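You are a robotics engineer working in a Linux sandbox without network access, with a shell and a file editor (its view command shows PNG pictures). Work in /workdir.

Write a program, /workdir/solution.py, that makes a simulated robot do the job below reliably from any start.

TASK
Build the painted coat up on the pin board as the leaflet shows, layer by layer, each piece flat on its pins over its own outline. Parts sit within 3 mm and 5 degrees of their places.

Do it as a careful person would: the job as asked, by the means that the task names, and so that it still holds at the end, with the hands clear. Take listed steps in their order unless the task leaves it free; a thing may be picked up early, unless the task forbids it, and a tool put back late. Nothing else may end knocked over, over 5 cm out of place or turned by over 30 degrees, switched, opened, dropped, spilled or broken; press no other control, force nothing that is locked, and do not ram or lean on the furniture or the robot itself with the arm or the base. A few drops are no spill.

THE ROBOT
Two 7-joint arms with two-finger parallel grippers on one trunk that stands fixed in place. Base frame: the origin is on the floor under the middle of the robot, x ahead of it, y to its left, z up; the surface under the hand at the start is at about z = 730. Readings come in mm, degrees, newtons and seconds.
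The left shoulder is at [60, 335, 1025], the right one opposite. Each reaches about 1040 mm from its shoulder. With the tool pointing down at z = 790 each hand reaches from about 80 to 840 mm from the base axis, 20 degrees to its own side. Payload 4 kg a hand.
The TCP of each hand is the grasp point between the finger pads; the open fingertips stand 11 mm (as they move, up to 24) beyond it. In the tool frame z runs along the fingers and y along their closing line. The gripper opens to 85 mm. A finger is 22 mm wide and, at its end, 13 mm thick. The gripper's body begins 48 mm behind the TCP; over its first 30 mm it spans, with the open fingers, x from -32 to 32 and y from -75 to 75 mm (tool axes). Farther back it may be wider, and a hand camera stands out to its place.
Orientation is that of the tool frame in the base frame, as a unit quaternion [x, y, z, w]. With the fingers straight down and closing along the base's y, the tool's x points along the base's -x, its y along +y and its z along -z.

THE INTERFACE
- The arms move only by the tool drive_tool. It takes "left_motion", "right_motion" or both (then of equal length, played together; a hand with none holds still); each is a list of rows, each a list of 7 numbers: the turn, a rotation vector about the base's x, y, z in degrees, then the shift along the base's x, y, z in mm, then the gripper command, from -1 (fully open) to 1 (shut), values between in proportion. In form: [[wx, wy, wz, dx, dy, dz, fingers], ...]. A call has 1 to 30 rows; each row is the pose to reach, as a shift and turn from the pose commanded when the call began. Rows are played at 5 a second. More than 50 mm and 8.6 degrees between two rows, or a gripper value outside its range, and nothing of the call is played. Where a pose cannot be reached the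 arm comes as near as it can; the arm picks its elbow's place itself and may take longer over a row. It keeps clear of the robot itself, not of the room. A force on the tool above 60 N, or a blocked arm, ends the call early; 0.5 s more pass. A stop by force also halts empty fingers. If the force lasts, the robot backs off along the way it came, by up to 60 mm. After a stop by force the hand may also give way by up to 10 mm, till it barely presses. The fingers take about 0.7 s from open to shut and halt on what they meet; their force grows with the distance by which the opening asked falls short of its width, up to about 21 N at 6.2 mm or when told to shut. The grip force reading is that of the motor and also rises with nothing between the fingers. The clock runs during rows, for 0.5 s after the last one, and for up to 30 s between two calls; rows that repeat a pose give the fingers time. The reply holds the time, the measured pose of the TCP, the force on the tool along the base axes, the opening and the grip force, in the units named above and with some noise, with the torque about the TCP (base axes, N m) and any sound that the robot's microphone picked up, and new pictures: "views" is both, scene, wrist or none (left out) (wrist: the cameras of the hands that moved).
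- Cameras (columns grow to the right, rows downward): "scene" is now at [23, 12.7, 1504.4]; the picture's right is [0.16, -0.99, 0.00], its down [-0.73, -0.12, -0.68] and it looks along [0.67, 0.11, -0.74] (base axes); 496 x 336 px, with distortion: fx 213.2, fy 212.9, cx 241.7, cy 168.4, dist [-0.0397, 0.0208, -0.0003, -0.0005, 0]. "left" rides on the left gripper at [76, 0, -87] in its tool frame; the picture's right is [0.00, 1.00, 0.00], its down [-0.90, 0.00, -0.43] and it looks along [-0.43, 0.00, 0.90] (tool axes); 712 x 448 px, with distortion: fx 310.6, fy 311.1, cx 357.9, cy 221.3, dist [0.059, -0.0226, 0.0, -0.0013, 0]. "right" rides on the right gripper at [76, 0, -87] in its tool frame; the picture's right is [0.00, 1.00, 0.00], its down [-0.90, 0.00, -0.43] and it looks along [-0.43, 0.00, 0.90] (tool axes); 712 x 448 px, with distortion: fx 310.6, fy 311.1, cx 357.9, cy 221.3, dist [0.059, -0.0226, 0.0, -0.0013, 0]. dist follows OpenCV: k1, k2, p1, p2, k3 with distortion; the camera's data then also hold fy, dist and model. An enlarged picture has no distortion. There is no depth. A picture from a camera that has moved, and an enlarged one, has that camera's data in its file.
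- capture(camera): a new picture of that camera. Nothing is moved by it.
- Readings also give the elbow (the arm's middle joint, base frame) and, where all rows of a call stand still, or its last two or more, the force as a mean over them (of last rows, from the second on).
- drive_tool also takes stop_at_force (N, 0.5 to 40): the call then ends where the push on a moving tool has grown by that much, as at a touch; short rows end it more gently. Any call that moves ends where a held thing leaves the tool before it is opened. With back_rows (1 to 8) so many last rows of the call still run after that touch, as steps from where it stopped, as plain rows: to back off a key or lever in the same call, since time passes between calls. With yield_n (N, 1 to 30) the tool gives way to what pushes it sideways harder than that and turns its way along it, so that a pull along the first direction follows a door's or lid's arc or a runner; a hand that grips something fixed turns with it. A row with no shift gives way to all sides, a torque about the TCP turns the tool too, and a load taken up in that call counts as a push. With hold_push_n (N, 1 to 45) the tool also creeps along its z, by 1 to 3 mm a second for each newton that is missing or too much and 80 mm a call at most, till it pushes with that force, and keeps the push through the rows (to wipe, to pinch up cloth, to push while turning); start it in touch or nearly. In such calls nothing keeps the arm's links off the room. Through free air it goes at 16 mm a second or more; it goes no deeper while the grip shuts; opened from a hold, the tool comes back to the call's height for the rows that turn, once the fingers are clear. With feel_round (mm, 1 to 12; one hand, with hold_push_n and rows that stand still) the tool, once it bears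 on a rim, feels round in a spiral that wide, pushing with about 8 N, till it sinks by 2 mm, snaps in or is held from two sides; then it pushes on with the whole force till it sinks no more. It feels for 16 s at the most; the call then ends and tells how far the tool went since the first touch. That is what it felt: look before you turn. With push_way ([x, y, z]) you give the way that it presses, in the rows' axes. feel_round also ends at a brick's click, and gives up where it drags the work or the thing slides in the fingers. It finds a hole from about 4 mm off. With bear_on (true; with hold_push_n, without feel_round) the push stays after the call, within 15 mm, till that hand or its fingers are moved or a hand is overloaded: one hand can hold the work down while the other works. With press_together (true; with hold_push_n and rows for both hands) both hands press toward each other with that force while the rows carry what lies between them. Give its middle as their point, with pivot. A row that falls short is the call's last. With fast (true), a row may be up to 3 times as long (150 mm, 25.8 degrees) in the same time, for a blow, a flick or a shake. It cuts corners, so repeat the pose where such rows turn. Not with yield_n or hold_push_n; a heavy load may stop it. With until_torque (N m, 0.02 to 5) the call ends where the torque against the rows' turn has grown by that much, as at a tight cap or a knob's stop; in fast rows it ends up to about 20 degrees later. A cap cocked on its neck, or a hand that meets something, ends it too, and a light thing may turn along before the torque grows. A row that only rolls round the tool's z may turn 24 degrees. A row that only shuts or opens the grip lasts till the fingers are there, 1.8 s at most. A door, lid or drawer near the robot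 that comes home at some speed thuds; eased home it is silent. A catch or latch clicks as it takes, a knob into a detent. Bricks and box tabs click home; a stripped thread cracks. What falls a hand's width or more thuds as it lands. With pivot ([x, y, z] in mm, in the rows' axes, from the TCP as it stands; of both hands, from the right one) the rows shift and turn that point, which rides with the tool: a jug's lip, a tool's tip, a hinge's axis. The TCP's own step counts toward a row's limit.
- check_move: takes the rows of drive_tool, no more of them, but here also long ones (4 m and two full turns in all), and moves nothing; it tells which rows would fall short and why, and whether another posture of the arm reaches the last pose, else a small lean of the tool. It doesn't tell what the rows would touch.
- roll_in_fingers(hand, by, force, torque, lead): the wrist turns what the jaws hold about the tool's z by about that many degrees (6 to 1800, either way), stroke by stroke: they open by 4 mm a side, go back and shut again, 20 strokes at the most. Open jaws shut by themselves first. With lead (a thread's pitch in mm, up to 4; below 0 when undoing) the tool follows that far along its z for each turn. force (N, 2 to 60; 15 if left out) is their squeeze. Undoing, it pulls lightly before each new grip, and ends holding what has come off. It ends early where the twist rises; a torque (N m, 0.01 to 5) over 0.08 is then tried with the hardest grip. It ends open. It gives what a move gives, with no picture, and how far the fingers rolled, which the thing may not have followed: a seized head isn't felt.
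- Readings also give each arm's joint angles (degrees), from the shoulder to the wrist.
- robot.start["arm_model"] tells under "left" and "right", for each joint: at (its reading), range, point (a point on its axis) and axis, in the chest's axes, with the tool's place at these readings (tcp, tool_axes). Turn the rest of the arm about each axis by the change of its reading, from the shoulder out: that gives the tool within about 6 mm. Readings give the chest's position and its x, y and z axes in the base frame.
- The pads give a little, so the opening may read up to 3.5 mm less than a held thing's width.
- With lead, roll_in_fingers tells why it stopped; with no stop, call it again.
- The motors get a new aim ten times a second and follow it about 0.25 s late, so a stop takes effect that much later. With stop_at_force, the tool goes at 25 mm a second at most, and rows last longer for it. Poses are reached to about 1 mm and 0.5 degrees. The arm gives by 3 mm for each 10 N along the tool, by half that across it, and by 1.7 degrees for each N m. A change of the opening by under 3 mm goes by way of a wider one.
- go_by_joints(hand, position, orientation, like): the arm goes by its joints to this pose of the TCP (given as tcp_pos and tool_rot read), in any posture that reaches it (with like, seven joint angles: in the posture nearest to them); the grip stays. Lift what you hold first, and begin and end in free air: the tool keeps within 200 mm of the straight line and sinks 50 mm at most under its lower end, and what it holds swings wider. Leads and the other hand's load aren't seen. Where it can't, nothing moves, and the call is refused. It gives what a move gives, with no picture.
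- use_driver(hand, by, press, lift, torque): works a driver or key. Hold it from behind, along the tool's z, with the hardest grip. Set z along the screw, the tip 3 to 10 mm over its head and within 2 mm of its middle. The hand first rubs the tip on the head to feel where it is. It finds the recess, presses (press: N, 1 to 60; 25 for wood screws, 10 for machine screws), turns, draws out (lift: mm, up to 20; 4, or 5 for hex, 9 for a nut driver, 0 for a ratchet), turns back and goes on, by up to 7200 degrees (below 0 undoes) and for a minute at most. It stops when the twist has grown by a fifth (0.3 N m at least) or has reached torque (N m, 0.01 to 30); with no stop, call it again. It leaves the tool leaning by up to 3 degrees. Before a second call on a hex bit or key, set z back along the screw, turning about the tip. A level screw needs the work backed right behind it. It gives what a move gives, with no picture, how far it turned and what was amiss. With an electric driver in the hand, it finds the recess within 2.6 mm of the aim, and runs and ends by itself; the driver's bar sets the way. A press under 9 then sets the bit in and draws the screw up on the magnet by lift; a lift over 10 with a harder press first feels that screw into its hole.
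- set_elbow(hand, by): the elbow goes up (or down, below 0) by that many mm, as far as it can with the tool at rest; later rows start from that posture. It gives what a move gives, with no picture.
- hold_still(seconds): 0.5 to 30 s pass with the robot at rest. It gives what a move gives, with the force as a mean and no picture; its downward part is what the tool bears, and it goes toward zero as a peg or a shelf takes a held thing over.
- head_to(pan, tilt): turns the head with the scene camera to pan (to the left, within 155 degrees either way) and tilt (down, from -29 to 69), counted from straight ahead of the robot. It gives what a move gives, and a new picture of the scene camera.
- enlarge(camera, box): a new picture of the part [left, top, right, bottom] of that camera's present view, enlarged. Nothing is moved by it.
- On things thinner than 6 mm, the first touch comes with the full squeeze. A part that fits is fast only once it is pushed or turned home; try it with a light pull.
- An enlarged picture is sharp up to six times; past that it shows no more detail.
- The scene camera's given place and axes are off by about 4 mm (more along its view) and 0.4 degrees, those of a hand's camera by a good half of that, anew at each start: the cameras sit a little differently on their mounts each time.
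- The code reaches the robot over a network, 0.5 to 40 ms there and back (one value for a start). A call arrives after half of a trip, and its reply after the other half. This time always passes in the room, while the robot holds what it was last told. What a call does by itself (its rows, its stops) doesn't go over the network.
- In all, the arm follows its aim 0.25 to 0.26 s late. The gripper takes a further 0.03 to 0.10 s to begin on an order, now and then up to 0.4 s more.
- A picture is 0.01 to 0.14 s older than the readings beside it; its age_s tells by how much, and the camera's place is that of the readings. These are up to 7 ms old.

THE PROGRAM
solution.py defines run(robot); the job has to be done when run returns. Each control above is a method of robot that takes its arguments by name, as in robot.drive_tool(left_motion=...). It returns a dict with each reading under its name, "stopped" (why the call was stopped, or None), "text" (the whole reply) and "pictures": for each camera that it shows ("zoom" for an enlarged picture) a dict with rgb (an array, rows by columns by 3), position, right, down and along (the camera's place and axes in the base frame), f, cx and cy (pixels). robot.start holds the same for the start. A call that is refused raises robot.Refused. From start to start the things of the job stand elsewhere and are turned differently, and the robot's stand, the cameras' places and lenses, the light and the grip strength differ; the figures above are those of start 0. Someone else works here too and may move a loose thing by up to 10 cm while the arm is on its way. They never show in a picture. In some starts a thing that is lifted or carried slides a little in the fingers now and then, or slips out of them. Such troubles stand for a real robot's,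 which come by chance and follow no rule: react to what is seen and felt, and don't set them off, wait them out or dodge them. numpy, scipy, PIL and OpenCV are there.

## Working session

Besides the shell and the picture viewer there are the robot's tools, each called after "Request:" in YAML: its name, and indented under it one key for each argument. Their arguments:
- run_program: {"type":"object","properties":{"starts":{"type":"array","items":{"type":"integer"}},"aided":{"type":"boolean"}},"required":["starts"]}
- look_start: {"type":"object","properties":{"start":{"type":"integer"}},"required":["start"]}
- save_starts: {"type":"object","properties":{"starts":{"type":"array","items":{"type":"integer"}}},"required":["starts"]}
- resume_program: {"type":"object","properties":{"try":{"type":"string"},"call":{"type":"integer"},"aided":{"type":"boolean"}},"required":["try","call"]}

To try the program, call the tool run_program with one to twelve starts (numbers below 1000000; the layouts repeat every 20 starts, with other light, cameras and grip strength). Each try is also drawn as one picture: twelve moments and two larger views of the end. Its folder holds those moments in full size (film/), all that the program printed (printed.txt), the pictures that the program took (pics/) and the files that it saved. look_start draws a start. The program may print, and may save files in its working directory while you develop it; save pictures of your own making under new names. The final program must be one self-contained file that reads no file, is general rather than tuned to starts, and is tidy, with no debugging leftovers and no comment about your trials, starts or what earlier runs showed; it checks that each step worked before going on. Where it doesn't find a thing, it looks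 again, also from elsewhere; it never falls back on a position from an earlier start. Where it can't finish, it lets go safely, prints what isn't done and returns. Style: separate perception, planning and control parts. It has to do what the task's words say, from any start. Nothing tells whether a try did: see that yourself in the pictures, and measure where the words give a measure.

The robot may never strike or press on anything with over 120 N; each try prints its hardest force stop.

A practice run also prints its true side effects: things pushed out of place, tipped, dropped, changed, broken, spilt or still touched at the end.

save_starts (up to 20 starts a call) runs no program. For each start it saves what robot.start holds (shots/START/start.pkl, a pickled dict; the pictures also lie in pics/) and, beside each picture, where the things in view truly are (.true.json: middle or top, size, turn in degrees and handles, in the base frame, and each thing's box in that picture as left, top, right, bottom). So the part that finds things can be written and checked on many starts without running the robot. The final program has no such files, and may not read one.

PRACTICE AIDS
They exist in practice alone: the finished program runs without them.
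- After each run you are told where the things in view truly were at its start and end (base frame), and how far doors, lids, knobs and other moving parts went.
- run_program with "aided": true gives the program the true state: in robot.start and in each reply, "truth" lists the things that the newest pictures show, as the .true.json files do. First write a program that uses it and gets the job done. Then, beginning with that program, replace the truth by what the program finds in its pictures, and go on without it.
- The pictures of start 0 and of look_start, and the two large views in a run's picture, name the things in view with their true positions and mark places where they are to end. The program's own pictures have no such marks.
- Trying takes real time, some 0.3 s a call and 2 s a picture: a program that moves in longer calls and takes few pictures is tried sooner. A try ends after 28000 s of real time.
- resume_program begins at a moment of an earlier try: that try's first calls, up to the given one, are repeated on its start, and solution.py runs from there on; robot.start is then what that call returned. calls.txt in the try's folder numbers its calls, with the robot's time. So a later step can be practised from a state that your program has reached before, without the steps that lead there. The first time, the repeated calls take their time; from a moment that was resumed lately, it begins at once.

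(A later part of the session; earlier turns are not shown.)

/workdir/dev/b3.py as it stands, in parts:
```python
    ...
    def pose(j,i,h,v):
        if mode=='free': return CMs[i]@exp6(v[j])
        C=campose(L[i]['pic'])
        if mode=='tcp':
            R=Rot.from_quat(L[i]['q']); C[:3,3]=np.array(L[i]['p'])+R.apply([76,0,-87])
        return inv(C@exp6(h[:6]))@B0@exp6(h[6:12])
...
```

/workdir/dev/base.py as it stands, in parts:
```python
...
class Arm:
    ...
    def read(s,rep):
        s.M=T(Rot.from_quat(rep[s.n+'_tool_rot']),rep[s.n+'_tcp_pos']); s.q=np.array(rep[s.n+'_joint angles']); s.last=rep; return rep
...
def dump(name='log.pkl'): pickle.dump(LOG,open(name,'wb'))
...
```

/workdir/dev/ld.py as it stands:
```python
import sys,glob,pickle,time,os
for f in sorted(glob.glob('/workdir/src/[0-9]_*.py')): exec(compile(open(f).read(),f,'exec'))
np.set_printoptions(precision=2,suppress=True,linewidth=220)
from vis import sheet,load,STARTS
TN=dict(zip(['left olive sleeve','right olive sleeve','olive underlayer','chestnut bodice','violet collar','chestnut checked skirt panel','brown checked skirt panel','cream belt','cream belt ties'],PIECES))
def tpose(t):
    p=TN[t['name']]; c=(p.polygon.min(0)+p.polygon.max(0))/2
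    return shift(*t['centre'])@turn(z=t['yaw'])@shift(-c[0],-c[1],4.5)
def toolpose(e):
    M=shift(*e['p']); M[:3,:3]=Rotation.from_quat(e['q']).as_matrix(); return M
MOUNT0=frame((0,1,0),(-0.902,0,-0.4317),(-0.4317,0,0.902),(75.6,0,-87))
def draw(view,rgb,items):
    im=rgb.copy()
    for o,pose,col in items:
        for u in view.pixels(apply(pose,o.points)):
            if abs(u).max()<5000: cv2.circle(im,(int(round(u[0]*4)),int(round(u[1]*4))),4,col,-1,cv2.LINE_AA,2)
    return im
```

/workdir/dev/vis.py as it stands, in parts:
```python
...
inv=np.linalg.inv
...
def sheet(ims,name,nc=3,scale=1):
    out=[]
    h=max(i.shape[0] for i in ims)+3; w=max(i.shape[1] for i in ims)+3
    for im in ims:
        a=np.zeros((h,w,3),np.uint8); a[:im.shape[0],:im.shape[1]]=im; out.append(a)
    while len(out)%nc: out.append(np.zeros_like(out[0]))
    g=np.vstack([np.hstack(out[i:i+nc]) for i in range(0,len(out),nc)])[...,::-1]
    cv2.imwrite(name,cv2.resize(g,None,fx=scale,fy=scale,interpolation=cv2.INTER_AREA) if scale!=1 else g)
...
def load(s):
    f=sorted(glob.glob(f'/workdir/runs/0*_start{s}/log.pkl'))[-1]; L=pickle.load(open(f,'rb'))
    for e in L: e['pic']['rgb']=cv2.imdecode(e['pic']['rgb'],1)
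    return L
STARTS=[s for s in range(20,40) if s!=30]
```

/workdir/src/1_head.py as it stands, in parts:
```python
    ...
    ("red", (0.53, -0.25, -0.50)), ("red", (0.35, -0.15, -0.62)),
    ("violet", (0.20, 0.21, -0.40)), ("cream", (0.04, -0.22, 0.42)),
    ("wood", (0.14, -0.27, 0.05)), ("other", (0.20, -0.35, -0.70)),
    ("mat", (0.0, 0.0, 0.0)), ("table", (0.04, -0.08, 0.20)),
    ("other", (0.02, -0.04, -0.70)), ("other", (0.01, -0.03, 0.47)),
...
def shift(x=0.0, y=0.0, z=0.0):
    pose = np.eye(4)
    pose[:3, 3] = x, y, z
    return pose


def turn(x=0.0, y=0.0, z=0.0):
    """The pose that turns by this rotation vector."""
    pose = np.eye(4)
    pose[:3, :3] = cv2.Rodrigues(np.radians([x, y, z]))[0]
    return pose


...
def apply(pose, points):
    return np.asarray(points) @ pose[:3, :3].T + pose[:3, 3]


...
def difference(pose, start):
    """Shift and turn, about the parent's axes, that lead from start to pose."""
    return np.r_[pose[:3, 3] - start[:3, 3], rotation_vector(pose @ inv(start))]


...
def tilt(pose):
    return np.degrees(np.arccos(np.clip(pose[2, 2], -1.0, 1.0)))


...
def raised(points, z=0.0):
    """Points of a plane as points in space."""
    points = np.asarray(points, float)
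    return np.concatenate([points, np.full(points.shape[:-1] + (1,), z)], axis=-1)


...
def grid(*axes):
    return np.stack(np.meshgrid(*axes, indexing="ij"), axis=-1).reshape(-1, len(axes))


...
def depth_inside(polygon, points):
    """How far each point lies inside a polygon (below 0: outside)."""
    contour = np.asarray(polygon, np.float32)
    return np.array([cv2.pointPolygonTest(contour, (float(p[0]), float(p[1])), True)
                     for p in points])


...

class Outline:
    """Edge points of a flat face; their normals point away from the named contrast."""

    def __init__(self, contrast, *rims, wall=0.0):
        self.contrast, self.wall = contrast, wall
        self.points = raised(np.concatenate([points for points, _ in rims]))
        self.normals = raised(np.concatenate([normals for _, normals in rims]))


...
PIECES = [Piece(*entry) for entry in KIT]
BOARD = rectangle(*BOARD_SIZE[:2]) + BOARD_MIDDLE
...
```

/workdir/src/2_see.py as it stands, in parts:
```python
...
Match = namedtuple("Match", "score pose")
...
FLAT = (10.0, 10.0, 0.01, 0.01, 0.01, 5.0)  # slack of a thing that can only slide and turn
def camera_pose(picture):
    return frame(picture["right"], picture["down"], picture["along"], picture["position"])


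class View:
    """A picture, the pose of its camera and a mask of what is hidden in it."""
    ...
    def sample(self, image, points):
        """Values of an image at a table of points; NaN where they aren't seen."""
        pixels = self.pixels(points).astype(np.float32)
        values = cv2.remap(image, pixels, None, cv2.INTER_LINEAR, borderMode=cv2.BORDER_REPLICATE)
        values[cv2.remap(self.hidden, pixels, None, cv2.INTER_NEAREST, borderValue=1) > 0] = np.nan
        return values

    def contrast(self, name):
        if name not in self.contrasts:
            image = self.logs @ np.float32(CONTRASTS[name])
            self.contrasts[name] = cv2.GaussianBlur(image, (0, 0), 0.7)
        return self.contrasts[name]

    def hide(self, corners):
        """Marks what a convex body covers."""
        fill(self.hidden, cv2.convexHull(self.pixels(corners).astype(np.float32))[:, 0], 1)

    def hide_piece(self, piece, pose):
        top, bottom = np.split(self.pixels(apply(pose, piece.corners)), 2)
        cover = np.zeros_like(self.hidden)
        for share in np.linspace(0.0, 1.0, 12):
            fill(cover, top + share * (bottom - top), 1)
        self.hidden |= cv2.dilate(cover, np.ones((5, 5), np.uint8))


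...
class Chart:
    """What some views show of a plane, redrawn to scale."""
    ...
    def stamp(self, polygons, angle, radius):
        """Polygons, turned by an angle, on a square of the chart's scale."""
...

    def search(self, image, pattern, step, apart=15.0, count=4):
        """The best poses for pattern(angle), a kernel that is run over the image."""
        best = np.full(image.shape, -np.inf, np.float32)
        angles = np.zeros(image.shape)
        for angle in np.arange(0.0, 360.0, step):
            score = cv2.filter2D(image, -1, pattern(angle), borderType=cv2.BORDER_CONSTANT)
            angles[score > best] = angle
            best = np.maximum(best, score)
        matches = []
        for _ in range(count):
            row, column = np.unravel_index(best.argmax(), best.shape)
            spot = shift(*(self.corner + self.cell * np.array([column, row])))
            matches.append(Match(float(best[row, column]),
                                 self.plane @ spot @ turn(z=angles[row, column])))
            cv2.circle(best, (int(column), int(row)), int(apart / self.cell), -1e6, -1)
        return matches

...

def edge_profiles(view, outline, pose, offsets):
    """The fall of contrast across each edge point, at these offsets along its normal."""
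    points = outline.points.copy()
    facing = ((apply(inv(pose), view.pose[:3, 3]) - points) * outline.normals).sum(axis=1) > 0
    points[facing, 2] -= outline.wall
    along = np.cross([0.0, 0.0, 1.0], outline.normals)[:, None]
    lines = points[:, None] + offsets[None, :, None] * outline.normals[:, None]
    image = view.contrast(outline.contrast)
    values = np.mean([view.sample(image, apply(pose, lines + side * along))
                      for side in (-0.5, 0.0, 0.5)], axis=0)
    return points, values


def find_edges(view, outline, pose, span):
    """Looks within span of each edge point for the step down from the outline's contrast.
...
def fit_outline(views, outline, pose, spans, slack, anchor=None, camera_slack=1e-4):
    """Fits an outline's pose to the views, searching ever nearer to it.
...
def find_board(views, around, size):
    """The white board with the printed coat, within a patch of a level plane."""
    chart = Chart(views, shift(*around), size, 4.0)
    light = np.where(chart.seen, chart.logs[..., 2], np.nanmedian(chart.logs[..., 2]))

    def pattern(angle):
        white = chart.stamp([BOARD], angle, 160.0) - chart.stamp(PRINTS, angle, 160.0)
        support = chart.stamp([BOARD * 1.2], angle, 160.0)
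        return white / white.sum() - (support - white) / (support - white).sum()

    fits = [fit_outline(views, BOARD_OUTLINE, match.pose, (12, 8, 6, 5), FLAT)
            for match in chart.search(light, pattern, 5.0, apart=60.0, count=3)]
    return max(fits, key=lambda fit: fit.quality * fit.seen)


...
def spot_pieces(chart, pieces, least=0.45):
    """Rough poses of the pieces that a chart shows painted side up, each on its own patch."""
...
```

View /workdir/dev/a.png

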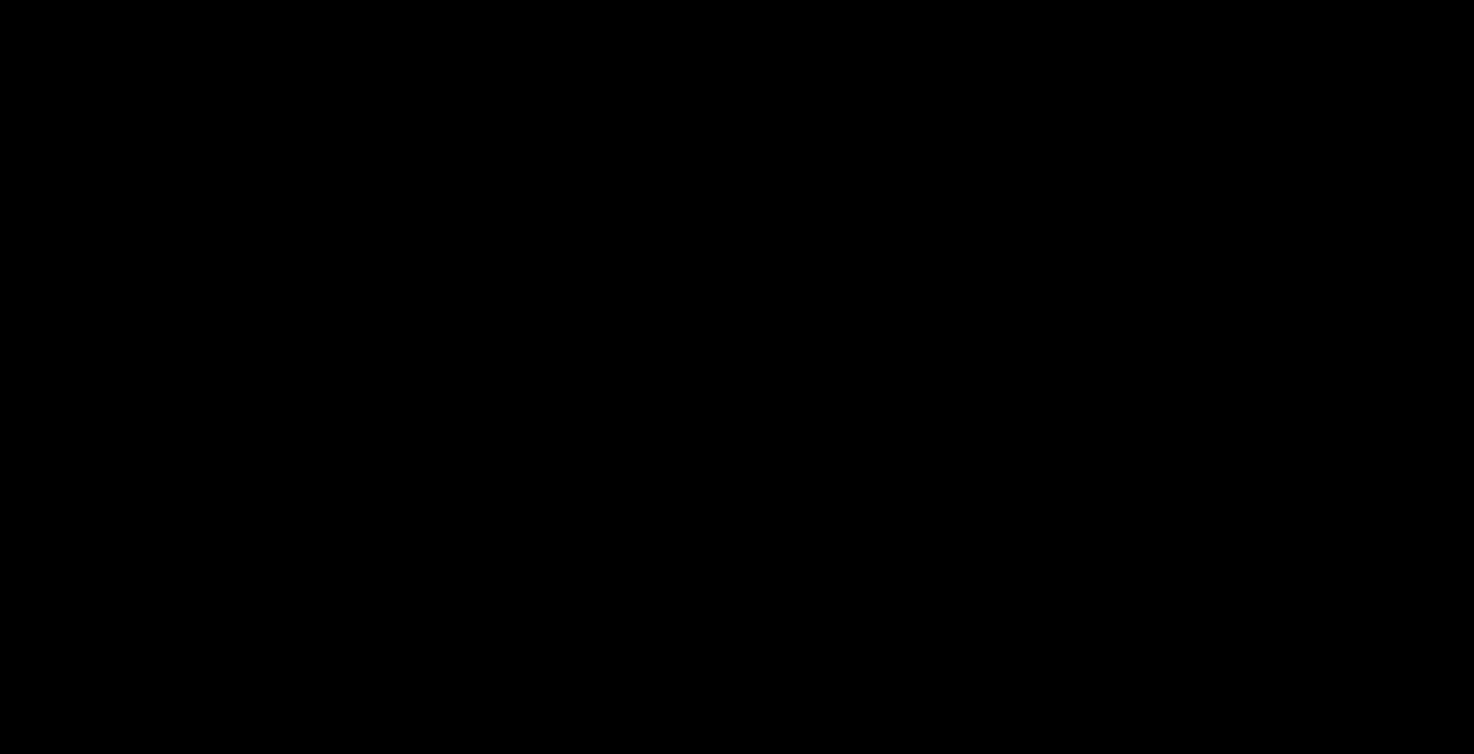

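View /workdir/dev/b.png

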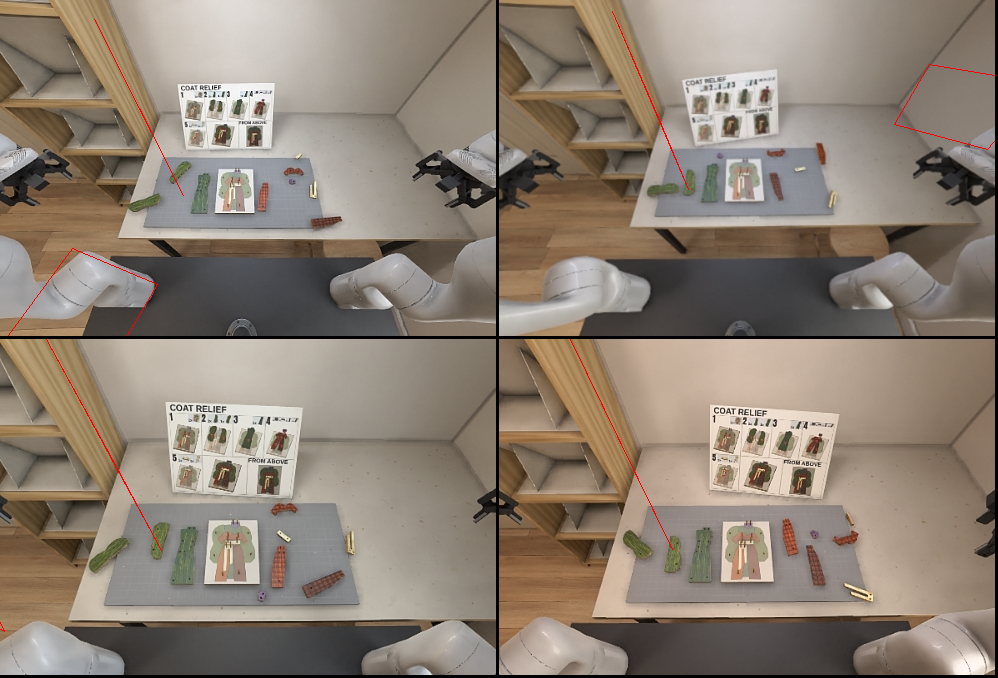

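```bash
cd /workdir/src; python - <<'E'
s=open('2_see.py').read()
a=s.index("    def search(self, image"); b=s.index("def edge_profiles")
s=s[:a]+'''    def search(self, image, patterns, window, apart, count):
        """The best poses within a window for a kernel that is given at several angles."""
        left, top, width, height = window
        part = image[top:top + height, left:left + width]
        scores = np.array([cv2.filter2D(part, -1, kernel, borderType=cv2.BORDER_CONSTANT)
                           for kernel in patterns.values()])
        best, matches = scores.max(axis=0), []
        for _ in range(count):
            row, column = np.unravel_index(best.argmax(), best.shape)
            spot = shift(*(self.corner + self.cell * np.array([left + column, top + row])))
            angle = list(patterns)[scores[:, row, column].argmax()]
            matches.append(Match(float(best[row, column]), self.plane @ spot @ turn(z=angle)))
            cv2.circle(best, (int(column), int(row)), int(apart / self.cell), -1e6, -1)
        return matches

    def find(self, polygon, kind, ring=6.0):
        """Patches of one kind of surface that have this shape; a score of 1 is perfect."""
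        radius, area = norm(polygon, axis=1).max(), cv2.contourArea(np.float32(polygon))
        disc = cv2.getStructuringElement(cv2.MORPH_ELLIPSE, (2 * int(ring / self.cell) + 1,) * 2)
        patterns = {}
        for angle in np.arange(0.0, 360.0, 5 if radius > 40 else 10):
            inside = self.stamp([polygon], angle, radius + ring)
            patterns[angle] = (2 * inside - cv2.dilate(inside, disc)) / inside.sum()
        share, matches = self.shares[kind], []
        patches = cv2.dilate(np.uint8(cv2.blur(share, (3, 3)) > 0.5), disc)
        for *window, _ in cv2.connectedComponentsWithStats(patches)[2][1:]:
            left, top, width, height = window
            size = share[top:top + height, left:left + width].sum() * self.cell ** 2 / area
            if size > 0.3:
                matches += self.search(share, patterns, window, radius / 2, min(int(size) + 1, 4))
        return sorted(matches, key=lambda match: -match.score)


'''+s[b:]
a=s.index("    light = np.where(chart.seen"); b=s.index("    return max(fits")
s=s[:a]+'''    light = np.where(chart.seen, chart.logs[..., 2], np.nanmedian(chart.logs[..., 2]))
    light = light - cv2.blur(light, (25, 25))
    light = light / np.sqrt(cv2.blur(light ** 2, (25, 25)) + 0.005)
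    patterns = {}
    for angle in np.arange(0.0, 360.0, 5.0):
        white = chart.stamp([BOARD], angle, 160.0) - chart.stamp(PRINTS, angle, 160.0)
        rest = chart.stamp([BOARD * 1.2], angle, 160.0) - white
        patterns[angle] = white / white.sum() - rest / rest.sum()
    fits = [fit_outline(views, BOARD_OUTLINE, match.pose, (12, 8, 6, 5), FLAT)
            for match in chart.search(light, patterns, (0, 0, *light.shape[::-1]), 60.0, 3)]
'''+s[b:]
open('2_see.py','w').write(s)
E
cd ../dev; sed -i 's/^import sys,glob/import os; os.environ["OPENBLAS_NUM_THREADS"]="1"\nimport sys,glob/' ld.py; python t7.py
```

```text
20 B [11.6  -2.1  -0.22] q 0.78 0.74 mat [ 0.75 12.24] -0.1 leaf None
       | 0.96  2  -0 | 0.96  3  -0 | 0.96  2  -0 | 0.92  8  -2 | 0.89  2   3 | 0.94  1   1 | 0.92  1  -5 | 0.59  3  -4 | 0.55  3  -0 4.3 3.5
21 B [ 8.09 -0.62  0.11] q 0.80 0.76 mat [-0.32 10.79] 0.0 leaf [27.21  1.89  0.15]
       | 0.92  6   3 | 0.93  2  -2 | 0.97  2   0 | 0.90  1  -1 | 0.88  6  -7 | 0.95  1   0 | 0.93  4   0 | 0.61  3  -4 | 0.56  4  -4 3.7 3.8
22 B [-2.47  0.17 -0.13] q 0.79 0.87 mat [ 2.76 13.1 ] 0.0 leaf [10.09  2.87 -2.09]
       | 0.96  2  -0 | 0.82  7  -2 | 0.95  2  -1 | 0.93  1  -0 | 0.86  1  -7 | 0.93  1   1 | 0.95  2  -0 | 0.63  6   4 | 0.55  5  -0 3.9 3.4
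23 B [-0.08 -6.15  0.18] q 0.81 0.77 mat [-1.21 11.69] 0.2 leaf None
       | 0.91  3   5 | 0.96  2   0 | 0.94  2   1 | 0.91  6  -2 | 0.91  4  -1 | 0.94  2   0 | 0.94  5  -1 | 0.59  2  -2 | 0.45  8  -4 3.0 2.8
24 B [14.73  1.2  -0.1 ] q 0.82 0.88 mat [-0.73 11.31] -0.1 leaf [28.44 -1.63 -0.2 ]
       | 0.96  2   1 | 0.97  1  -0 | 0.95  0  -0 | 0.81  2  -3 | 0.89  1   1 | 0.94  1  -0 | 0.95  1  -0 | 0.64  1  -1 | 0.59  1  -1 3.7 3.8
25 B [ 1.77 -1.93 -0.32] q 0.73 0.93 mat [ 0.18 11.09] -0.0 leaf [16.58 -5.12 -2.34]
       | 0.91  2   2 | 0.96  3  -1 | 0.96  2  -0 | 0.93  2  -0 | 0.90  2   3 | 0.95  1   1 | 0.89  4  -1 | 0.47  4 171 | 0.54  2  -0 3.6 3.5
26 B [1.78 2.05 0.22] q 0.79 0.95 mat [-0.22 11.37] -0.0 leaf [17.75  2.8  -0.82]
       | 0.95  1   1 | 0.97  1  -1 | 0.96  0   1 | 0.92  2  -2 | 0.88  2  -1 | 0.96  1   0 | 0.95  1   0 | belt NONE | 0.57  2  -2 3.5 3.8
27 B [ 2.43  3.97 -0.1 ] q 0.83 0.89 mat [ 1.81 11.41] -0.0 leaf [19.42  3.57 -2.1 ]
       | 0.88  3   2 | 0.94  1   1 | 0.97  0  -0 | 0.76  1   6 | 0.90  2   1 | 0.90  1   2 | 0.90  2   2 | 0.76  3  -2 | 0.52  5  -1 4.0 3.8
28 B [-5.44 -1.97  0.31] q 0.80 0.92 mat [ 1.24 11.27] 0.0 leaf [ 6.41 -0.81  0.32]
       | 0.93  2   4 | 0.96  2   0 | 0.95  1   0 | 0.92  0   0 | 0.87  2  -4 | 0.95  2   0 | 0.89  2   2 | 0.66  0  -2 | 0.44  5  -9 3.9 3.8
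29 B [ 1.16 13.86  0.11] q 0.71 0.71 mat [-2.66 12.82] 0.0 leaf [15.85 15.45 -1.89]
       | 0.89  3  -1 | 0.97  1   0 | 0.96  2   0 | 0.91  4  -1 | 0.90  2  -6 | 0.95  0   0 | 0.90  2   0 | 0.60  3  -5 | 0.48 12   0 4.1 4.2
31 B [5.18 1.01 0.27] q 0.70 0.93 mat [ 0.57 10.69] -0.0 leaf None
       | 0.96  1   1 | 0.96  0   0 | 0.97  0   0 | 0.90  1  -3 | 0.90  2   5 | 0.96  0   0 | 0.94  2   1 | 0.52  2  -4 | 0.55  4  -4 3.8 3.8
32 B [2.89 5.7  0.46] q 0.66 0.74 mat [-1.95 11.64] 0.0 leaf [22.14 11.48 -0.49]
       | 0.95  4   2 | 0.96  2   1 | 0.97  2   1 | 0.90  4  -1 | 0.91  3  -0 | 0.86  2   1 | 0.90  1   3 | 0.68  4  -2 | 0.28  4   4 3.8 3.2
33 B [-1.32 -2.39  0.02] q 0.78 0.93 mat [ 0.79 11.15] 0.0 leaf [10.23 -0.45  0.06]
       | 0.93  0   2 | 0.96  0   0 | 0.93  1   0 | 0.90  1   2 | 0.88  1   4 | 0.95  0   0 | 0.95  2  -1 | 0.59  3   4 | 0.64  1  -1 4.0 3.3
34 B [ 1.7 -1.9  0.1] q 0.85 0.81 mat [ 0.39 10.35] -0.0 leaf [15.32  0.32  0.06]
       | 0.91  2   5 | 0.95  2   0 | 0.96  0   0 | 0.90  2  -2 | 0.85  1  -1 | 0.95  2   0 | 0.94  2   1 | 0.50  1   4 | 0.38  4   0 4.0 3.6
35 B [ 5.72  4.34 -0.04] q 0.78 0.94 mat [-0.33 10.64] -0.1 leaf None
       | 0.93  1  -2 | 0.95  1   1 | 0.97  1  -0 | 0.91  1  -2 | 0.90  1   2 | 0.95  1  -0 | 0.90  1  -2 | 0.57  7  -5 | 0.44  5  -3 3.2 3.3
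36 B [7.85 1.14 0.14] q 0.82 0.88 mat [ 0.89 11.44] 0.0 leaf [23.57  2.48  0.16]
       | 0.89  2   5 | 0.96  1   0 | 0.97  1   0 | 0.93  3  -1 | 0.89  2   1 | 0.90  3   2 | 0.95  1   0 | 0.65  4  -1 | 0.62  2  -1 3.8 3.8
37 B [-0.47  2.51  0.32] q 0.64 0.58 mat [ 4.59 13.85] 0.0 leaf [ 7.46  3.52 -0.65]
       | 0.86  6  -1 | 0.96  2   0 | 0.93  1   0 | 0.92  5  -1 | 0.88  2  -1 | 0.94  2   1 | 0.94  3   0 | belt NONE | 0.60  5   2 3.4 3.0
38 B [-4.04 -3.34  0.19] q 0.70 0.94 mat [ 1.51 11.14] 0.1 leaf [ 6.49 -1.83 -0.73]
       | 0.93  3   2 | 0.96  1   0 | 0.95  1   0 | 0.91  1  -1 | 0.91  2   2 | 0.95  1   0 | 0.89  4   0 | 0.63  1  -3 | 0.64  2   0 3.7 3.6
39 B [ 5.05  1.41 -0.1 ] q 0.73 0.80 mat [ 2.06 10.73] -0.1 leaf [17.29  2.07 -0.15]
       | 0.87  4  -1 | 0.95  3  -0 | 0.96  2  -0 | 0.94  5  -0 | 0.87  2  -0 | 0.94  2  -0 | 0.94  1  -0 | 0.39  2   3 | 0.56  3   3 3.8 3.5
```

View /workdir/dev/a.png

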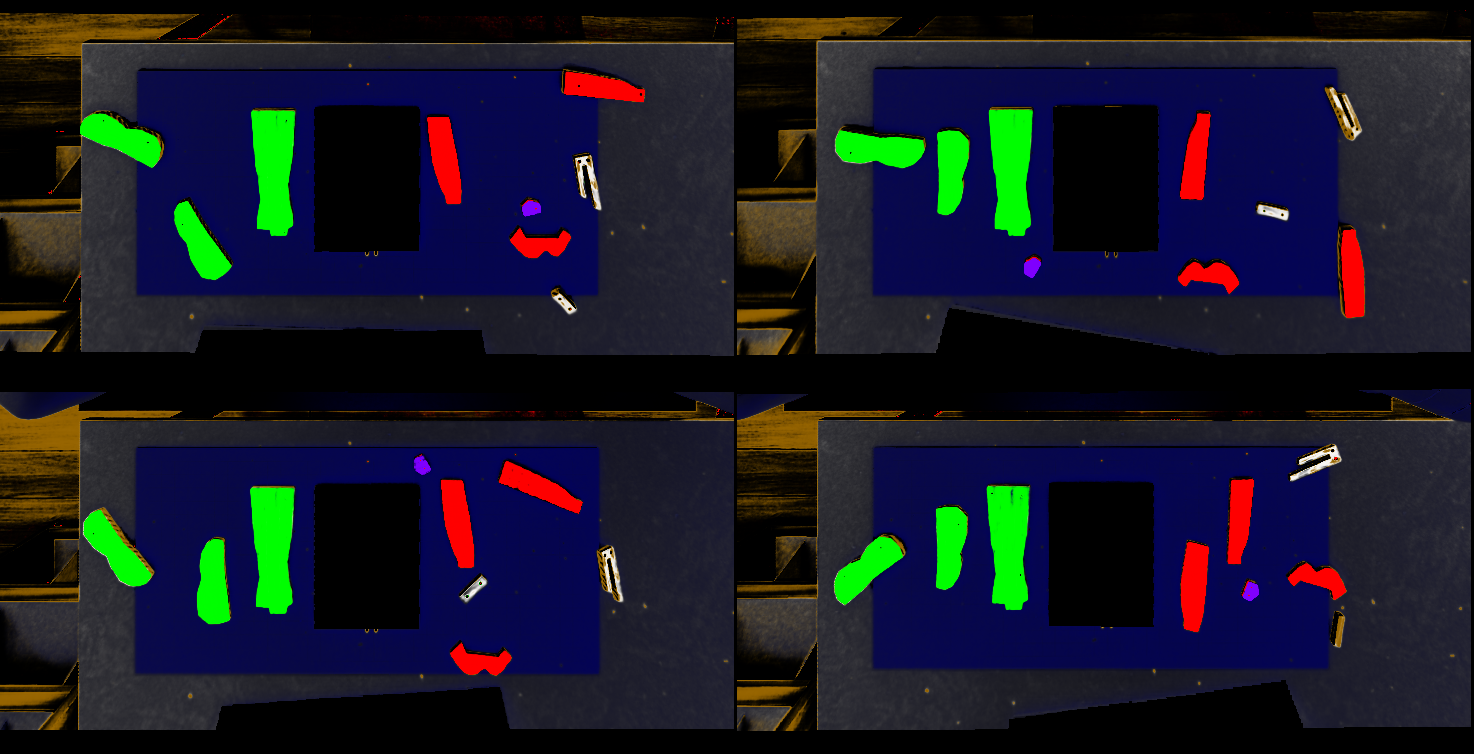

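```bash
cd /workdir/dev; cat > t8.py <<'E'
from ld import *
cal=pickle.load(open('cal.pkl','rb')); sv=pickle.load(open('survey.pkl','rb')); A=[];W=[]
f=lambda v:np.c_[v[:,0]-v[:,1],v[:,2]-v[:,1],v[:,1]]
for s in STARTS:
    L=load(s); B,mat,lf,tint,found=sv[s]
    for p in PIECES[7:]:
        if p.name not in found: continue
        pts=raised(grid(*[np.arange(-60,60,1.)]*2)); pts=pts[(depth_inside(p.polygon,pts)>2)&(norm(pts[:,None,:2]-p.holes,axis=2).min(1)>4)]
        for e in L[1:2]:
            v=View(e['pic'],camera_pose(e['pic']),tint); c=v.sample(v.logs,apply(found[p.name][1],pts)[None])[0]; c=f(c[np.isfinite(c[:,0])])
            if len(c): A.append(c[np.random.randint(len(c),size=200)])
    for e in L:
        if e['tag'].startswith('wide cream'):
            t=[t for t in e['truth'] if t['name']==e['tag'][5:]][0]; p=TN[t['name']]; b,X,Bd,tint=cal[s,e['hand']]
            pts=raised(grid(*[np.arange(-60,60,1.)]*2)); pts=pts[(depth_inside(p.polygon,pts)>2.5)&(norm(pts[:,None,:2]-p.holes,axis=2).min(1)>4.5)]
            v=View(e['pic'],shift(*b)@camera_pose(e['pic'])@X,tint); c=f(v.sample(v.logs,apply(tpose(t),pts)[None])[0])
            if t['tilt']<10: A.append(c[np.random.randint(len(c),size=200)])
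            if t['tilt']>80: print('wood',np.nanmedian(f(v.sample(v.logs,apply(tpose(t)@shift(z=2.5),raised(grid(np.arange(-20,20.),np.arange(-2,3.))))[None])[0]),0))
A=np.concatenate(A).astype(np.float32); A=A[np.isfinite(A[:,0])]; sp=np.float32([.05,.06,.25])
_,lab,c=cv2.kmeans(A/sp,7,None,(3,50,.01),3,cv2.KMEANS_PP_CENTERS); print(np.c_[c*sp,np.bincount(lab.ravel())/len(A)])
print('tints',np.array([[cal[s,h][3][1] for h in('left','right')]+[sv[s][3][1]] for s in STARTS]).T)
for s in (22,26,31):
    L=load(s); B=cal[s,'right'][2]; row=[]
    for e in L:
        if e.get('hand')=='right' and (e['tag'].startswith('wide') or e['tag']=='board'):
            b,X,Bd,tint=cal[s,'right']; v=View(e['pic'],shift(*b)@camera_pose(e['pic'])@X,tint); row.append(np.nanmedian(v.sample(v.logs,apply(B,raised(grid(np.arange(90,110.),np.arange(-100,100,5.)),-12))[None])[0][:,1]))
    print(s,np.array(row))
E
python t8.py 2>&1 | grep -v -i warn
```

```text
  b,X,Bd,tint=cal[s,'right']; v=View(e['pic'],shift(*b)@camera_pose(e['pic'])@X,tint); row.append(np.nanmedian(v.sample(v.logs,apply(B,raised(grid(np.arange(90,110.),np.arange(-100,100,5.)),-12))[None])[0][:,1]))
wood [ 0.16 -0.28  0.27]
[[ 0.12 -0.39  0.28  0.04]
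 [ 0.02 -0.17  0.49  0.19]
 [ 0.06 -0.25  0.43  0.22]
 [-0.02 -0.19  0.56  0.09]
 [-0.05 -0.08  0.45  0.04]
 [ 0.09 -0.31  0.38  0.12]
 [ 0.04 -0.21  0.48  0.3 ]]
tints [[4.86 4.95 5.01 4.93 4.92 4.89 5.02 4.85 4.79 5.02 5.   4.93 4.83 4.95 4.82 4.9  4.84 4.99 4.91]
 [4.8  5.16 4.98 5.01 4.88 4.95 4.88 4.83 4.88 5.01 5.01 5.03 5.01 4.96 4.86 4.95 4.97 4.91 4.92]
 [5.01 5.05 5.   4.93 4.94 5.01 5.04 4.87 4.81 5.02 4.96 4.97 4.93 4.93 4.94 4.99 4.92 4.97 4.95]]
22 [-0.12  0.09  0.01  0.04  0.1   0.01  0.05   nan   nan  0.19]
26 [-0.03  0.1   0.01 -0.07 -0.03  0.12   nan   nan  0.07  0.02]
31 [ 0.04  0.02  0.05 -0.04 -0.02   nan  0.04  0.1  -0.03  0.07]
```

```bash
cd /workdir/src; python - <<'E'
s=open('1_head.py').read()
s=s.replace('''    ("violet", (0.20, 0.21, -0.40)), ("cream", (0.04, -0.22, 0.42)),
    ("wood", (0.14, -0.27, 0.05)), ("other", (0.20, -0.35, -0.70)),
''','''    ("violet", (0.20, 0.21, -0.40)), ("cream", (0.09, -0.34, 0.30)),
    ("cream", (0.04, -0.21, 0.40)), ("cream", (-0.03, -0.14, 0.50)),
    ("wood", (0.15, -0.27, 0.10)), ("other", (0.20, -0.35, -0.70)),
''')
s=s.replace('''class Outline:''','''def box(xs, ys, zs):
    return grid(*[np.array(ends, float) for ends in (xs, ys, zs)])


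def fingertip(opening):
    """How far the fingertips stand beyond the TCP."""
    return np.sqrt(57.15 ** 2 - (opening / 2 - 5.5) ** 2) - 32.9


def hand_blocks(opening):
    """The hand as boxes in the tool frame: pads, fingers, links, then the rest."""
    tip, half = fingertip(opening), opening / 2
    paired = [((-11, 11), (half, half + 7), (tip - 37, tip)),
              ((-10, 10), (half + 7, half + 13.5), (tip - 37, tip - 6)),
              ((-15, 15), (half, half + 32), (tip - 56, tip - 37)),
              ((-20, 20), (half, 75), (-85, -33))]
    blocks = [box(xs, side * np.array(ys), zs) for xs, ys, zs in paired for side in (1, -1)]
    return blocks + [box((-20, 20), (-half - 1, half + 1), (-80, -46)),
                     box((-62, 100), (-25, 25), (-125, -78)),
                     box((-50, 50), (-50, 50), (-300, -85))]


class Outline:''')
open('1_head.py','w').write(s)
s=open('2_see.py').read()
s=s.replace('''    def hide_piece(''','''    def hide_hand(self, tool, opening):
        for block in hand_blocks(opening)[:-2]:
            self.hide(apply(tool, block))

    def hide_piece(''')
s+='''

def measure_piece(views, piece, guess):
    """A piece's whole pose from close views, though the guess be rough and its slope unknown."""
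    near = np.clip(piece.radius / 8, 4.0, 8.0)
    slack = (8.0, 8.0, 5.0, 12.0, 12.0, 15.0)
    starts = [guess]
    best = None
    for slope in [(0, 0), (0, 22), (0, -22), (18, 0), (-18, 0)]:
        for spin in {"belt": (0, 180), "collar": (0, 120, 240)}.get(piece.name, (0,)):
            start = guess @ turn(*slope) @ turn(z=spin)
            fit = fit_outline(views, piece.outline, start, (near, near, 3.0, 2.0, 1.4, 1.0, 1.0),
                              slack)
            if best is None or fit.quality > best.quality:
                best = fit
        if best.quality > 0.8 and tilt(best.pose @ inv(guess)) < 4.0:
            break
    return best
'''
s=s.replace("    starts = [guess]\n","")
open('2_see.py','w').write(s)
E
cd ../dev; cat > t9.py <<'E'
from ld import *
cal=pickle.load(open('cal.pkl','rb')); ims=[]; R={}
def mk(s,e):
    b,X,Bd,tint=cal[s,e['hand']]; v=View(e['pic'],shift(*b)@camera_pose(e['pic'])@X,tint); v.hide_hand(toolpose(e),e['w']); return v
for s in STARTS[int(sys.argv[1])::2]:
    L=load(s); E={e['tag']:e for e in L}; t0=time.time()
    for n,p in TN.items():
        e=E['wide '+n]; t=[t for t in e['truth'] if t['name']==n][0]; B=cal[s,e['hand']][2]; w=mk(s,e)
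        w.hide(apply(B,np.r_[raised(BOARD),raised(BOARD,-12)]))
        ch=Chart([w],shift(*t['centre'][:2],746.3),(360,360),1.5); found=spot_pieces(ch,[q for q in PIECES if q.paint==p.paint],.25)
        if p not in found: print(s,n,'NOT FOUND'); continue
        vs=[mk(s,E[k+n]) for k in('A ','B ') if k+n in E]
        fa=measure_piece(vs[:1],p,found[p].pose)
        fb=fit_outline(vs,p.outline,fa.pose,(3,2,1.4,1,1),(8,8,5,12,12,15))
        fc=fit_outline(vs[-1:],p.outline,fb.pose,(1.4,1,1),(8,8,5,12,12,15))
        d=difference(fb.pose,tpose(t)); flat=t['tilt']==0
        R.setdefault(p.name,[]).append(np.r_[found[p].score,fa.quality,fb.quality,fc.quality,[f.pose[2,3]-(t['foot_top_z'][1]+B[2,3]-750) if flat else np.nan for f in(fa,fb,fc)],[tilt(f.pose)-t['tilt'] for f in(fa,fb,fc)]])
        if abs(d[5])>3 or norm(d[:2])>3 or abs(tilt(fb.pose)-t['tilt'])>2.5 or fa.quality<.6 or found[p].score<.5:
            print(s,n,'tilt',t['tilt'],d,R[p.name][-1]); ims.append(draw(vs[0],E['A '+n]['pic']['rgb'],[(p.outline,fa.pose,(0,0,255))]))
print((time.time()-t0)/9)
for n,v in R.items(): v=np.array(v); print(n[:12].ljust(12),'min',v[:,:4].min(0),'med',np.nanmedian(v,0),'std',np.nanstd(v[:,4:],0))
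if ims: sheet(ims[:12],'ab'[int(sys.argv[1])]+'.png',4,.6)
E
python t9.py 0 > o0.txt 2>&1 & python t9.py 1 > o1.txt 2>&1; wait; cat o0.txt o1.txt
```

```text
20 violet collar tilt 0 [-0.17  0.02  0.08 -0.5  -2.46 -0.42] [ 0.92  0.99  0.88  0.98 -1.64  0.41 -0.75  2.63  2.52  1.41]
20 chestnut checked skirt panel tilt 0 [-0.31  0.08 -0.77  5.46 -1.92 -0.16] [ 0.93  0.81  0.71  0.74 -1.9  -0.44 -0.36  0.64  5.79  1.02]
22 olive underlayer NOT FOUND
22 chestnut checked skirt panel tilt 0 [-0.37 -0.16  0.83  3.3  -1.67  0.86] [ 0.95  0.8   0.72  0.81 -2.32  0.87 -0.45  1.34  3.7   0.78]
24 brown checked skirt panel tilt 0 [-0.13  0.    0.67 -1.98 -1.76  0.13] [ 0.84  0.86  0.8   0.85 -0.13  0.87  0.26  1.69  2.65  0.93]
26 violet collar tilt 0 [ 0.13  0.38  1.16  1.43  2.47 -0.92] [ 0.91  0.98  0.9   0.98 -2.34  1.01 -0.69  2.85  2.85  1.43]
28 violet collar tilt 0 [-0.69  0.28 -1.56  0.48 -2.47 -1.38] [ 0.88  0.99  0.5   0.   -1.89 -1.98 -1.98  2.5   2.52  2.52]
31 chestnut checked skirt panel tilt 0 [-0.11 -0.13  0.1   2.71 -1.17  0.03] [ 0.95  0.79  0.76  0.78 -3.21 -0.27 -0.17  1.72  2.95  0.62]
33 chestnut checked skirt panel tilt 0 [-0.35 -0.42 -0.09  2.65 -1.39 -0.04] [ 0.96  0.78  0.74  0.76 -2.23  0.    0.54  2.27  2.99  0.95]
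35 right olive sleeve tilt 0 [-0.88  0.18 -2.13 -3.05 -0.64 -0.23] [ 0.92  0.85  0.63  0.85 -1.06 -1.67 -0.28  0.42  3.12  0.36]
35 chestnut checked skirt panel tilt 0 [-0.54  0.32 -0.7   3.84 -0.84  0.15] [ 0.95  0.81  0.73  0.77 -2.54 -0.99 -0.54  1.2   3.93  0.52]
37 left olive sleeve tilt 8 [ -0.33   0.19   1.34 -10.72  -3.73   1.22] [0.92 0.83 0.67 0.81  nan  nan  nan 0.2  3.35 0.9 ]
37 chestnut checked skirt panel tilt 0 [-0.5   0.16  0.09  2.92 -0.26  0.49] [ 0.95  0.82  0.75  0.84 -2.91 -0.38 -1.02  1.42  2.93  0.68]
37 cream belt NOT FOUND
39 olive underlayer NOT FOUND
39 chestnut checked skirt panel tilt 0 [-0.08  0.58  1.39  1.75 -1.98  0.54] [ 0.96  0.81  0.68  0.83 -2.44  1.22 -0.78  1.35  2.65  0.84]
0.8417339324951172
left sleeve  min [0.83 0.83 0.67 0.81] med [ 0.92  0.86  0.79  0.87 -1.22 -0.17 -0.35  0.34  0.35  0.21] std [0.36 0.38 0.33 0.33 0.94 0.27]
right sleeve min [0.88 0.83 0.63 0.82] med [ 0.92  0.84  0.74  0.84 -0.81  0.16 -0.12  0.3   1.28  0.22] std [0.37 1.12 0.08 0.26 0.8  0.15]
underlayer   min [0.77 0.61 0.54 0.6 ] med [ 0.84  0.65  0.58  0.63 -0.13 -0.49 -0.34  0.7   0.5   0.26] std [0.75 0.59 0.5  0.29 0.42 0.31]
bodice       min [0.88 0.91 0.73 0.89] med [ 0.92  0.94  0.83  0.93 -1.7   0.26 -0.69  1.68  0.65  0.99] std [0.22 0.4  0.19 0.13 0.7  0.14]
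collar       min [0.87 0.98 0.5  0.  ] med [ 0.89  0.99  0.93  0.98 -1.91  0.77 -0.79  2.42  2.24  1.42] std [0.32 1.21 0.51 0.35 0.35 0.39]
chestnut ski min [0.93 0.78 0.68 0.74] med [ 0.95  0.8   0.74  0.78 -2.44 -0.41 -0.41  1.35  2.94  0.81] std [0.34 0.8  0.51 0.71 1.36 0.18]
brown skirt  min [0.78 0.85 0.67 0.85] med [ 0.86  0.88  0.81  0.89 -0.4   0.1   0.19  1.16  0.84  0.76] std [0.48 0.91 0.26 0.55 0.74 0.29]
belt         min [0.58 0.99 0.92 0.99] med [ 0.71  1.    0.96  0.99 -1.03  0.21 -0.45  1.26  0.27  0.4 ] std [0.2  0.74 0.11 0.37 0.21 0.25]
belt ties    min [0.6  0.92 0.73 0.94] med [0.69 0.95 0.9  0.95 0.06 0.84 0.27 0.67 0.78 0.22] std [0.32 0.37 0.26 0.39 0.56 0.29]
21 brown checked skirt panel tilt 0 [ 0.59 -0.04  3.84 -2.38 -0.98 -1.66] [ 0.8   0.88  0.73  0.88 -0.49  2.9   0.39  0.73  2.57  0.61]
21 cream belt ties tilt 6 [ 0.28 -0.92  1.24  5.98 -1.84 -0.66] [ 0.44  0.91  0.67  0.92   nan   nan   nan  0.02  0.25 -0.13]
23 olive underlayer tilt 0 [-0.34  0.06  0.38  0.16 -0.23 -0.96] [ 0.8   0.58  0.57  0.59 -0.08 -0.02  0.07  0.59  0.28  0.37]
23 violet collar tilt 0 [ 0.21  0.04  1.62 -2.55  0.59 -0.44] [ 0.89  0.98  0.91  0.98 -1.99  0.95 -0.75  2.54  2.62  1.29]
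23 chestnut checked skirt panel tilt 0 [-0.11  0.1   0.6   3.38 -1.65  0.24] [ 0.95  0.79  0.75  0.77 -2.69 -0.08 -0.62  1.36  3.76  1.26]
25 right olive sleeve tilt 0 [ 0.1  -0.19  0.69  2.41 -1.57 -0.12] [ 0.94  0.86  0.76  0.82 -1.82 -0.18 -0.61  0.27  2.87  0.45]
25 violet collar tilt 0 [ 0.2   0.05  1.45 -0.32 -2.52  0.35] [ 0.89  0.99  0.93  0.99 -1.91  1.52 -0.59  2.79  2.54  1.78]
25 chestnut checked skirt panel tilt 0 [-0.35  0.11  1.07  2.08 -1.7   1.24] [ 0.95  0.83  0.75  0.82 -1.66  1.14  0.05  0.6   2.68  1.09]
25 cream belt ties tilt 0 [ 0.8  -0.07  2.56 -2.17 -1.55  1.52] [ 0.62  0.96  0.79  0.96 -0.02  2.64  0.28  0.68  2.67  0.09]
27 brown checked skirt panel tilt 0 [-0.33 -0.59 -0.48  9.26  0.36 -0.39] [ 0.82  0.85  0.71  0.85 -1.43 -0.12 -0.48  0.63  9.27  0.13]
29 olive underlayer NOT FOUND
29 violet collar tilt 0 [ 0.14  0.41  2.42  0.74  2.69 -0.04] [ 0.89  0.99  0.94  0.98 -1.75  1.82 -0.15  3.22  2.79  1.89]
29 chestnut checked skirt panel tilt 0 [-0.04 -0.05  0.22  3.77 -1.68  0.04] [ 0.95  0.79  0.75  0.74 -2.89 -0.38  0.67  0.99  4.13  4.48]
32 chestnut checked skirt panel tilt 13 [ 0.36 -0.87  0.4  15.66  0.54  0.29] [0.95 0.84 0.81 0.83  nan  nan  nan 2.59 2.67 0.79]
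34 olive underlayer NOT FOUND
34 chestnut checked skirt panel tilt 0 [-0.5  -0.49 -0.78  3.15 -0.66 -0.25] [ 0.96  0.81  0.74  0.8  -1.82 -1.41 -0.69  0.86  3.21  0.83]
34 brown checked skirt panel tilt 0 [ 0.43 -0.48  1.01 -1.33  4.39  0.06] [ 0.88  0.88  0.77  0.91 -0.32  0.37  0.2   1.11  4.59  0.44]
36 chestnut checked skirt panel tilt 5 [-0.25 -0.66  0.48  8.16 -3.27 -0.6 ] [0.91 0.78 0.76 0.82  nan  nan  nan 2.02 3.79 2.72]
38 left olive sleeve tilt 0 [-0.14  0.41  0.88 -0.38 -2.69 -0.97] [ 0.94  0.85  0.66  0.86 -1.3   0.37 -0.71  0.89  2.72  0.11]
38 chestnut checked skirt panel tilt 0 [-0.5   0.39  0.03  2.44 -0.99 -0.44] [ 0.94  0.79  0.76  0.78 -2.76 -0.65 -0.47  1.2   2.63  0.75]
1.1188541253407795
left sleeve  min [0.83 0.8  0.58 0.8 ] med [ 0.91  0.85  0.81  0.87 -1.13 -0.27 -0.35  0.19  0.47  0.04] std [0.17 0.3  0.18 0.32 0.84 0.18]
right sleeve min [0.87 0.83 0.65 0.82] med [ 0.93  0.85  0.81  0.84 -1.24 -0.25 -0.4   0.27  0.77  0.29] std [0.41 0.89 0.23 0.19 0.85 0.12]
underlayer   min [0.8  0.58 0.55 0.59] med [ 0.84  0.63  0.57  0.61 -0.08 -0.68 -0.12  0.78  0.49  0.29] std [0.33 0.28 0.16 0.19 0.38 0.45]
bodice       min [0.9  0.91 0.75 0.9 ] med [ 0.92  0.94  0.87  0.94 -1.64 -0.19 -0.61  1.67  1.38  0.94] std [0.24 0.56 0.06 0.18 0.49 0.15]
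collar       min [0.88 0.98 0.89 0.97] med [ 0.89  0.99  0.94  0.98 -1.9   0.95 -0.59  2.42  2.27  1.34] std [0.14 0.53 0.21 0.36 0.3  0.28]
chestnut ski min [0.9  0.78 0.4  0.  ] med [ 0.95  0.79  0.75  0.8  -2.69 -0.65 -0.62  1.27  2.68  1.09] std [0.47 1.15 0.98 0.6  0.95 1.17]
brown skirt  min [0.74 0.82 0.55 0.82] med [ 0.85  0.87  0.78  0.88 -0.47  0.31  0.07  1.    1.1   0.54] std [0.47 0.98 0.34 0.4  2.98 0.64]
belt         min [0.51 1.   0.86 0.99] med [ 0.71  1.    0.93  1.   -1.21  0.38 -0.37  0.94  0.44  0.33] std [0.24 0.83 0.14 0.35 0.27 0.21]
belt ties    min [0.44 0.91 0.47 0.  ] med [ 0.63  0.94  0.89  0.95 -0.01  0.26  0.19  0.58  0.81  0.14] std [0.19 0.95 0.1  0.45 0.76 0.32]
```

```bash
cd /workdir/dev; cat > t10.py <<'E'
from ld import *
cal=pickle.load(open('cal.pkl','rb')); ims=[]; R={}
def mk(s,e):
    b,X,Bd,tint=cal[s,e['hand']]; v=View(e['pic'],shift(*b)@camera_pose(e['pic'])@X,tint); v.hide_hand(toolpose(e),e['w']); return v
D=[]
for s in STARTS:
    L=load(s); E={e['tag']:e for e in L}
    for n,p in TN.items():
        for k in 'AB':
            e=E.get(k+' '+n)
            if e is None: continue
            t=[t for t in e['truth'] if t['name']==n]
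            if not t or t[0]['tilt']>0: continue
            t=t[0]; v=mk(s,e); P=tpose(t); P[2,3]=t['foot_top_z'][1]+cal[s,e['hand']][2][2,3]-750
            f=fit_outline([v],p.outline,P,(3,2,1.4,1,1),FLAT)
            if f.quality>.3: D.append((s,p.name,k,e['pic'],v.pose,v.hidden,f.pose,cal[s,e['hand']][3]))
            if s==39 and k=='B':
                g=v.contrast(p.paint); g=np.clip((g-np.percentile(g,1))/(np.percentile(g,99)-np.percentile(g,1))*255,0,255).astype(np.uint8)
                if p.name in('underlayer','chestnut skirt panel','collar','brown skirt panel'): ims+=[draw(v,e['pic']['rgb'],[(p.outline,f.pose,(0,0,255))]),np.dstack([g]*3)]
    if s==39: ims.append(E['wide olive underlayer']['pic']['rgb'])
pickle.dump(D,open('flat.pkl','wb'))
for p in PIECES:
    for k in 'AB':
        rows=[]
        for s,n,kk,pic,cp,hid,pose,tint in D:
            if n!=p.name or kk!=k: continue
            v=View(pic,cp,tint); v.hidden=hid; pts,off,h,seen=find_edges(v,p.outline,pose,1.)
            c=apply(inv(pose),cp[:3,3])-pts; fac=(c*p.outline.normals).sum(1)/c[:,2]; hole=np.arange(len(pts))>=len(pts)-16*len(p.holes); ok=h>.06
            md=lambda m:np.median(off[m&ok]) if (m&ok).sum()>3 else np.nan
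            rows.append([md(~hole&(fac>.12)),md(~hole&(abs(fac)<.12)),md(~hole&(fac<-.12)),md(hole&(fac>.12)),md(hole&(fac<-.12)),np.median(h[~hole]),np.median(h[hole])])
        print(p.name[:10].ljust(10),k,len(rows),np.nanmedian(rows,0),np.nanstd(rows,0)[:5])
sheet(ims,'a.png',4,.66)
E
python t10.py 2>&1 | grep -v -i -e warn -e '^  '
```

```text
left sleev A 10 [  nan -0.04 -0.14  0.56  0.74  0.43  0.36] [ nan 0.05 0.06 0.15 0.08]
left sleev B 10 [  nan -0.07 -0.06  0.31  0.58  0.44  0.29] [ nan 0.05 0.04 0.11 0.13]
right slee A 18 [  nan  0.   -0.05  0.67  0.76  0.43  0.39] [ nan 0.02 0.04 0.13 0.11]
right slee B 18 [-0.06 -0.04 -0.03  0.46  0.64  0.43  0.29] [0.03 0.04 0.03 0.16 0.12]
underlayer A 19 [  nan -0.01 -0.07  0.72  0.69  0.29  0.19] [ nan 0.03 0.1  0.1  0.34]
underlayer B 19 [ nan 0.04 0.   0.66 0.45 0.33 0.09] [ nan 0.09 0.05 0.23 0.23]
bodice     A 17 [-0.15 -0.19 -0.21  0.04  0.25  0.74  0.52] [0.02 0.04 0.02 0.02 0.07]
bodice     B 17 [-0.19 -0.17 -0.2  -0.02  0.38  0.69  0.49] [0.03 0.04 0.04 0.04 0.29]
collar     A 19 [-0.16 -0.1  -0.16  0.04  0.13  0.75  0.75] [0.02 0.01 0.01 0.04 0.07]
collar     B 17 [-0.14 -0.08 -0.15 -0.02  0.1   0.74  0.84] [0.02 0.01 0.02 0.03 0.05]
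chestnut s A 17 [ nan 0.04 0.03 0.48 0.58 0.57 0.41] [ nan 0.03 0.04 0.14 0.27]
chestnut s B 17 [0.12 0.07 0.04 0.32 0.6  0.59 0.37] [0.   0.04 0.03 0.19 0.09]
brown skir A 16 [  nan  0.04 -0.03  0.27  0.69  0.47  0.33] [ nan 0.02 0.05 0.22 0.15]
brown skir B 16 [ nan 0.03 0.02 0.19 0.23 0.47 0.33] [ nan 0.04 0.04 0.17 0.29]
belt       A 17 [-0.05 -0.1  -0.05  0.03  0.05  0.59  0.68] [0.02 0.02 0.02 0.02 0.02]
belt       B 17 [-0.02 -0.06 -0.04  0.03  0.04  0.54  0.54] [0.02 0.   0.02 0.03 0.02]
belt ties  A 12 [-0.1  -0.09 -0.09  0.16  0.11  0.65  0.82] [0.03 0.04 0.04 0.06 0.06]
belt ties  B 11 [-0.02 -0.08  0.    0.09  0.15  0.6   0.62] [0.03 0.04 0.04 0.08 0.08]
```

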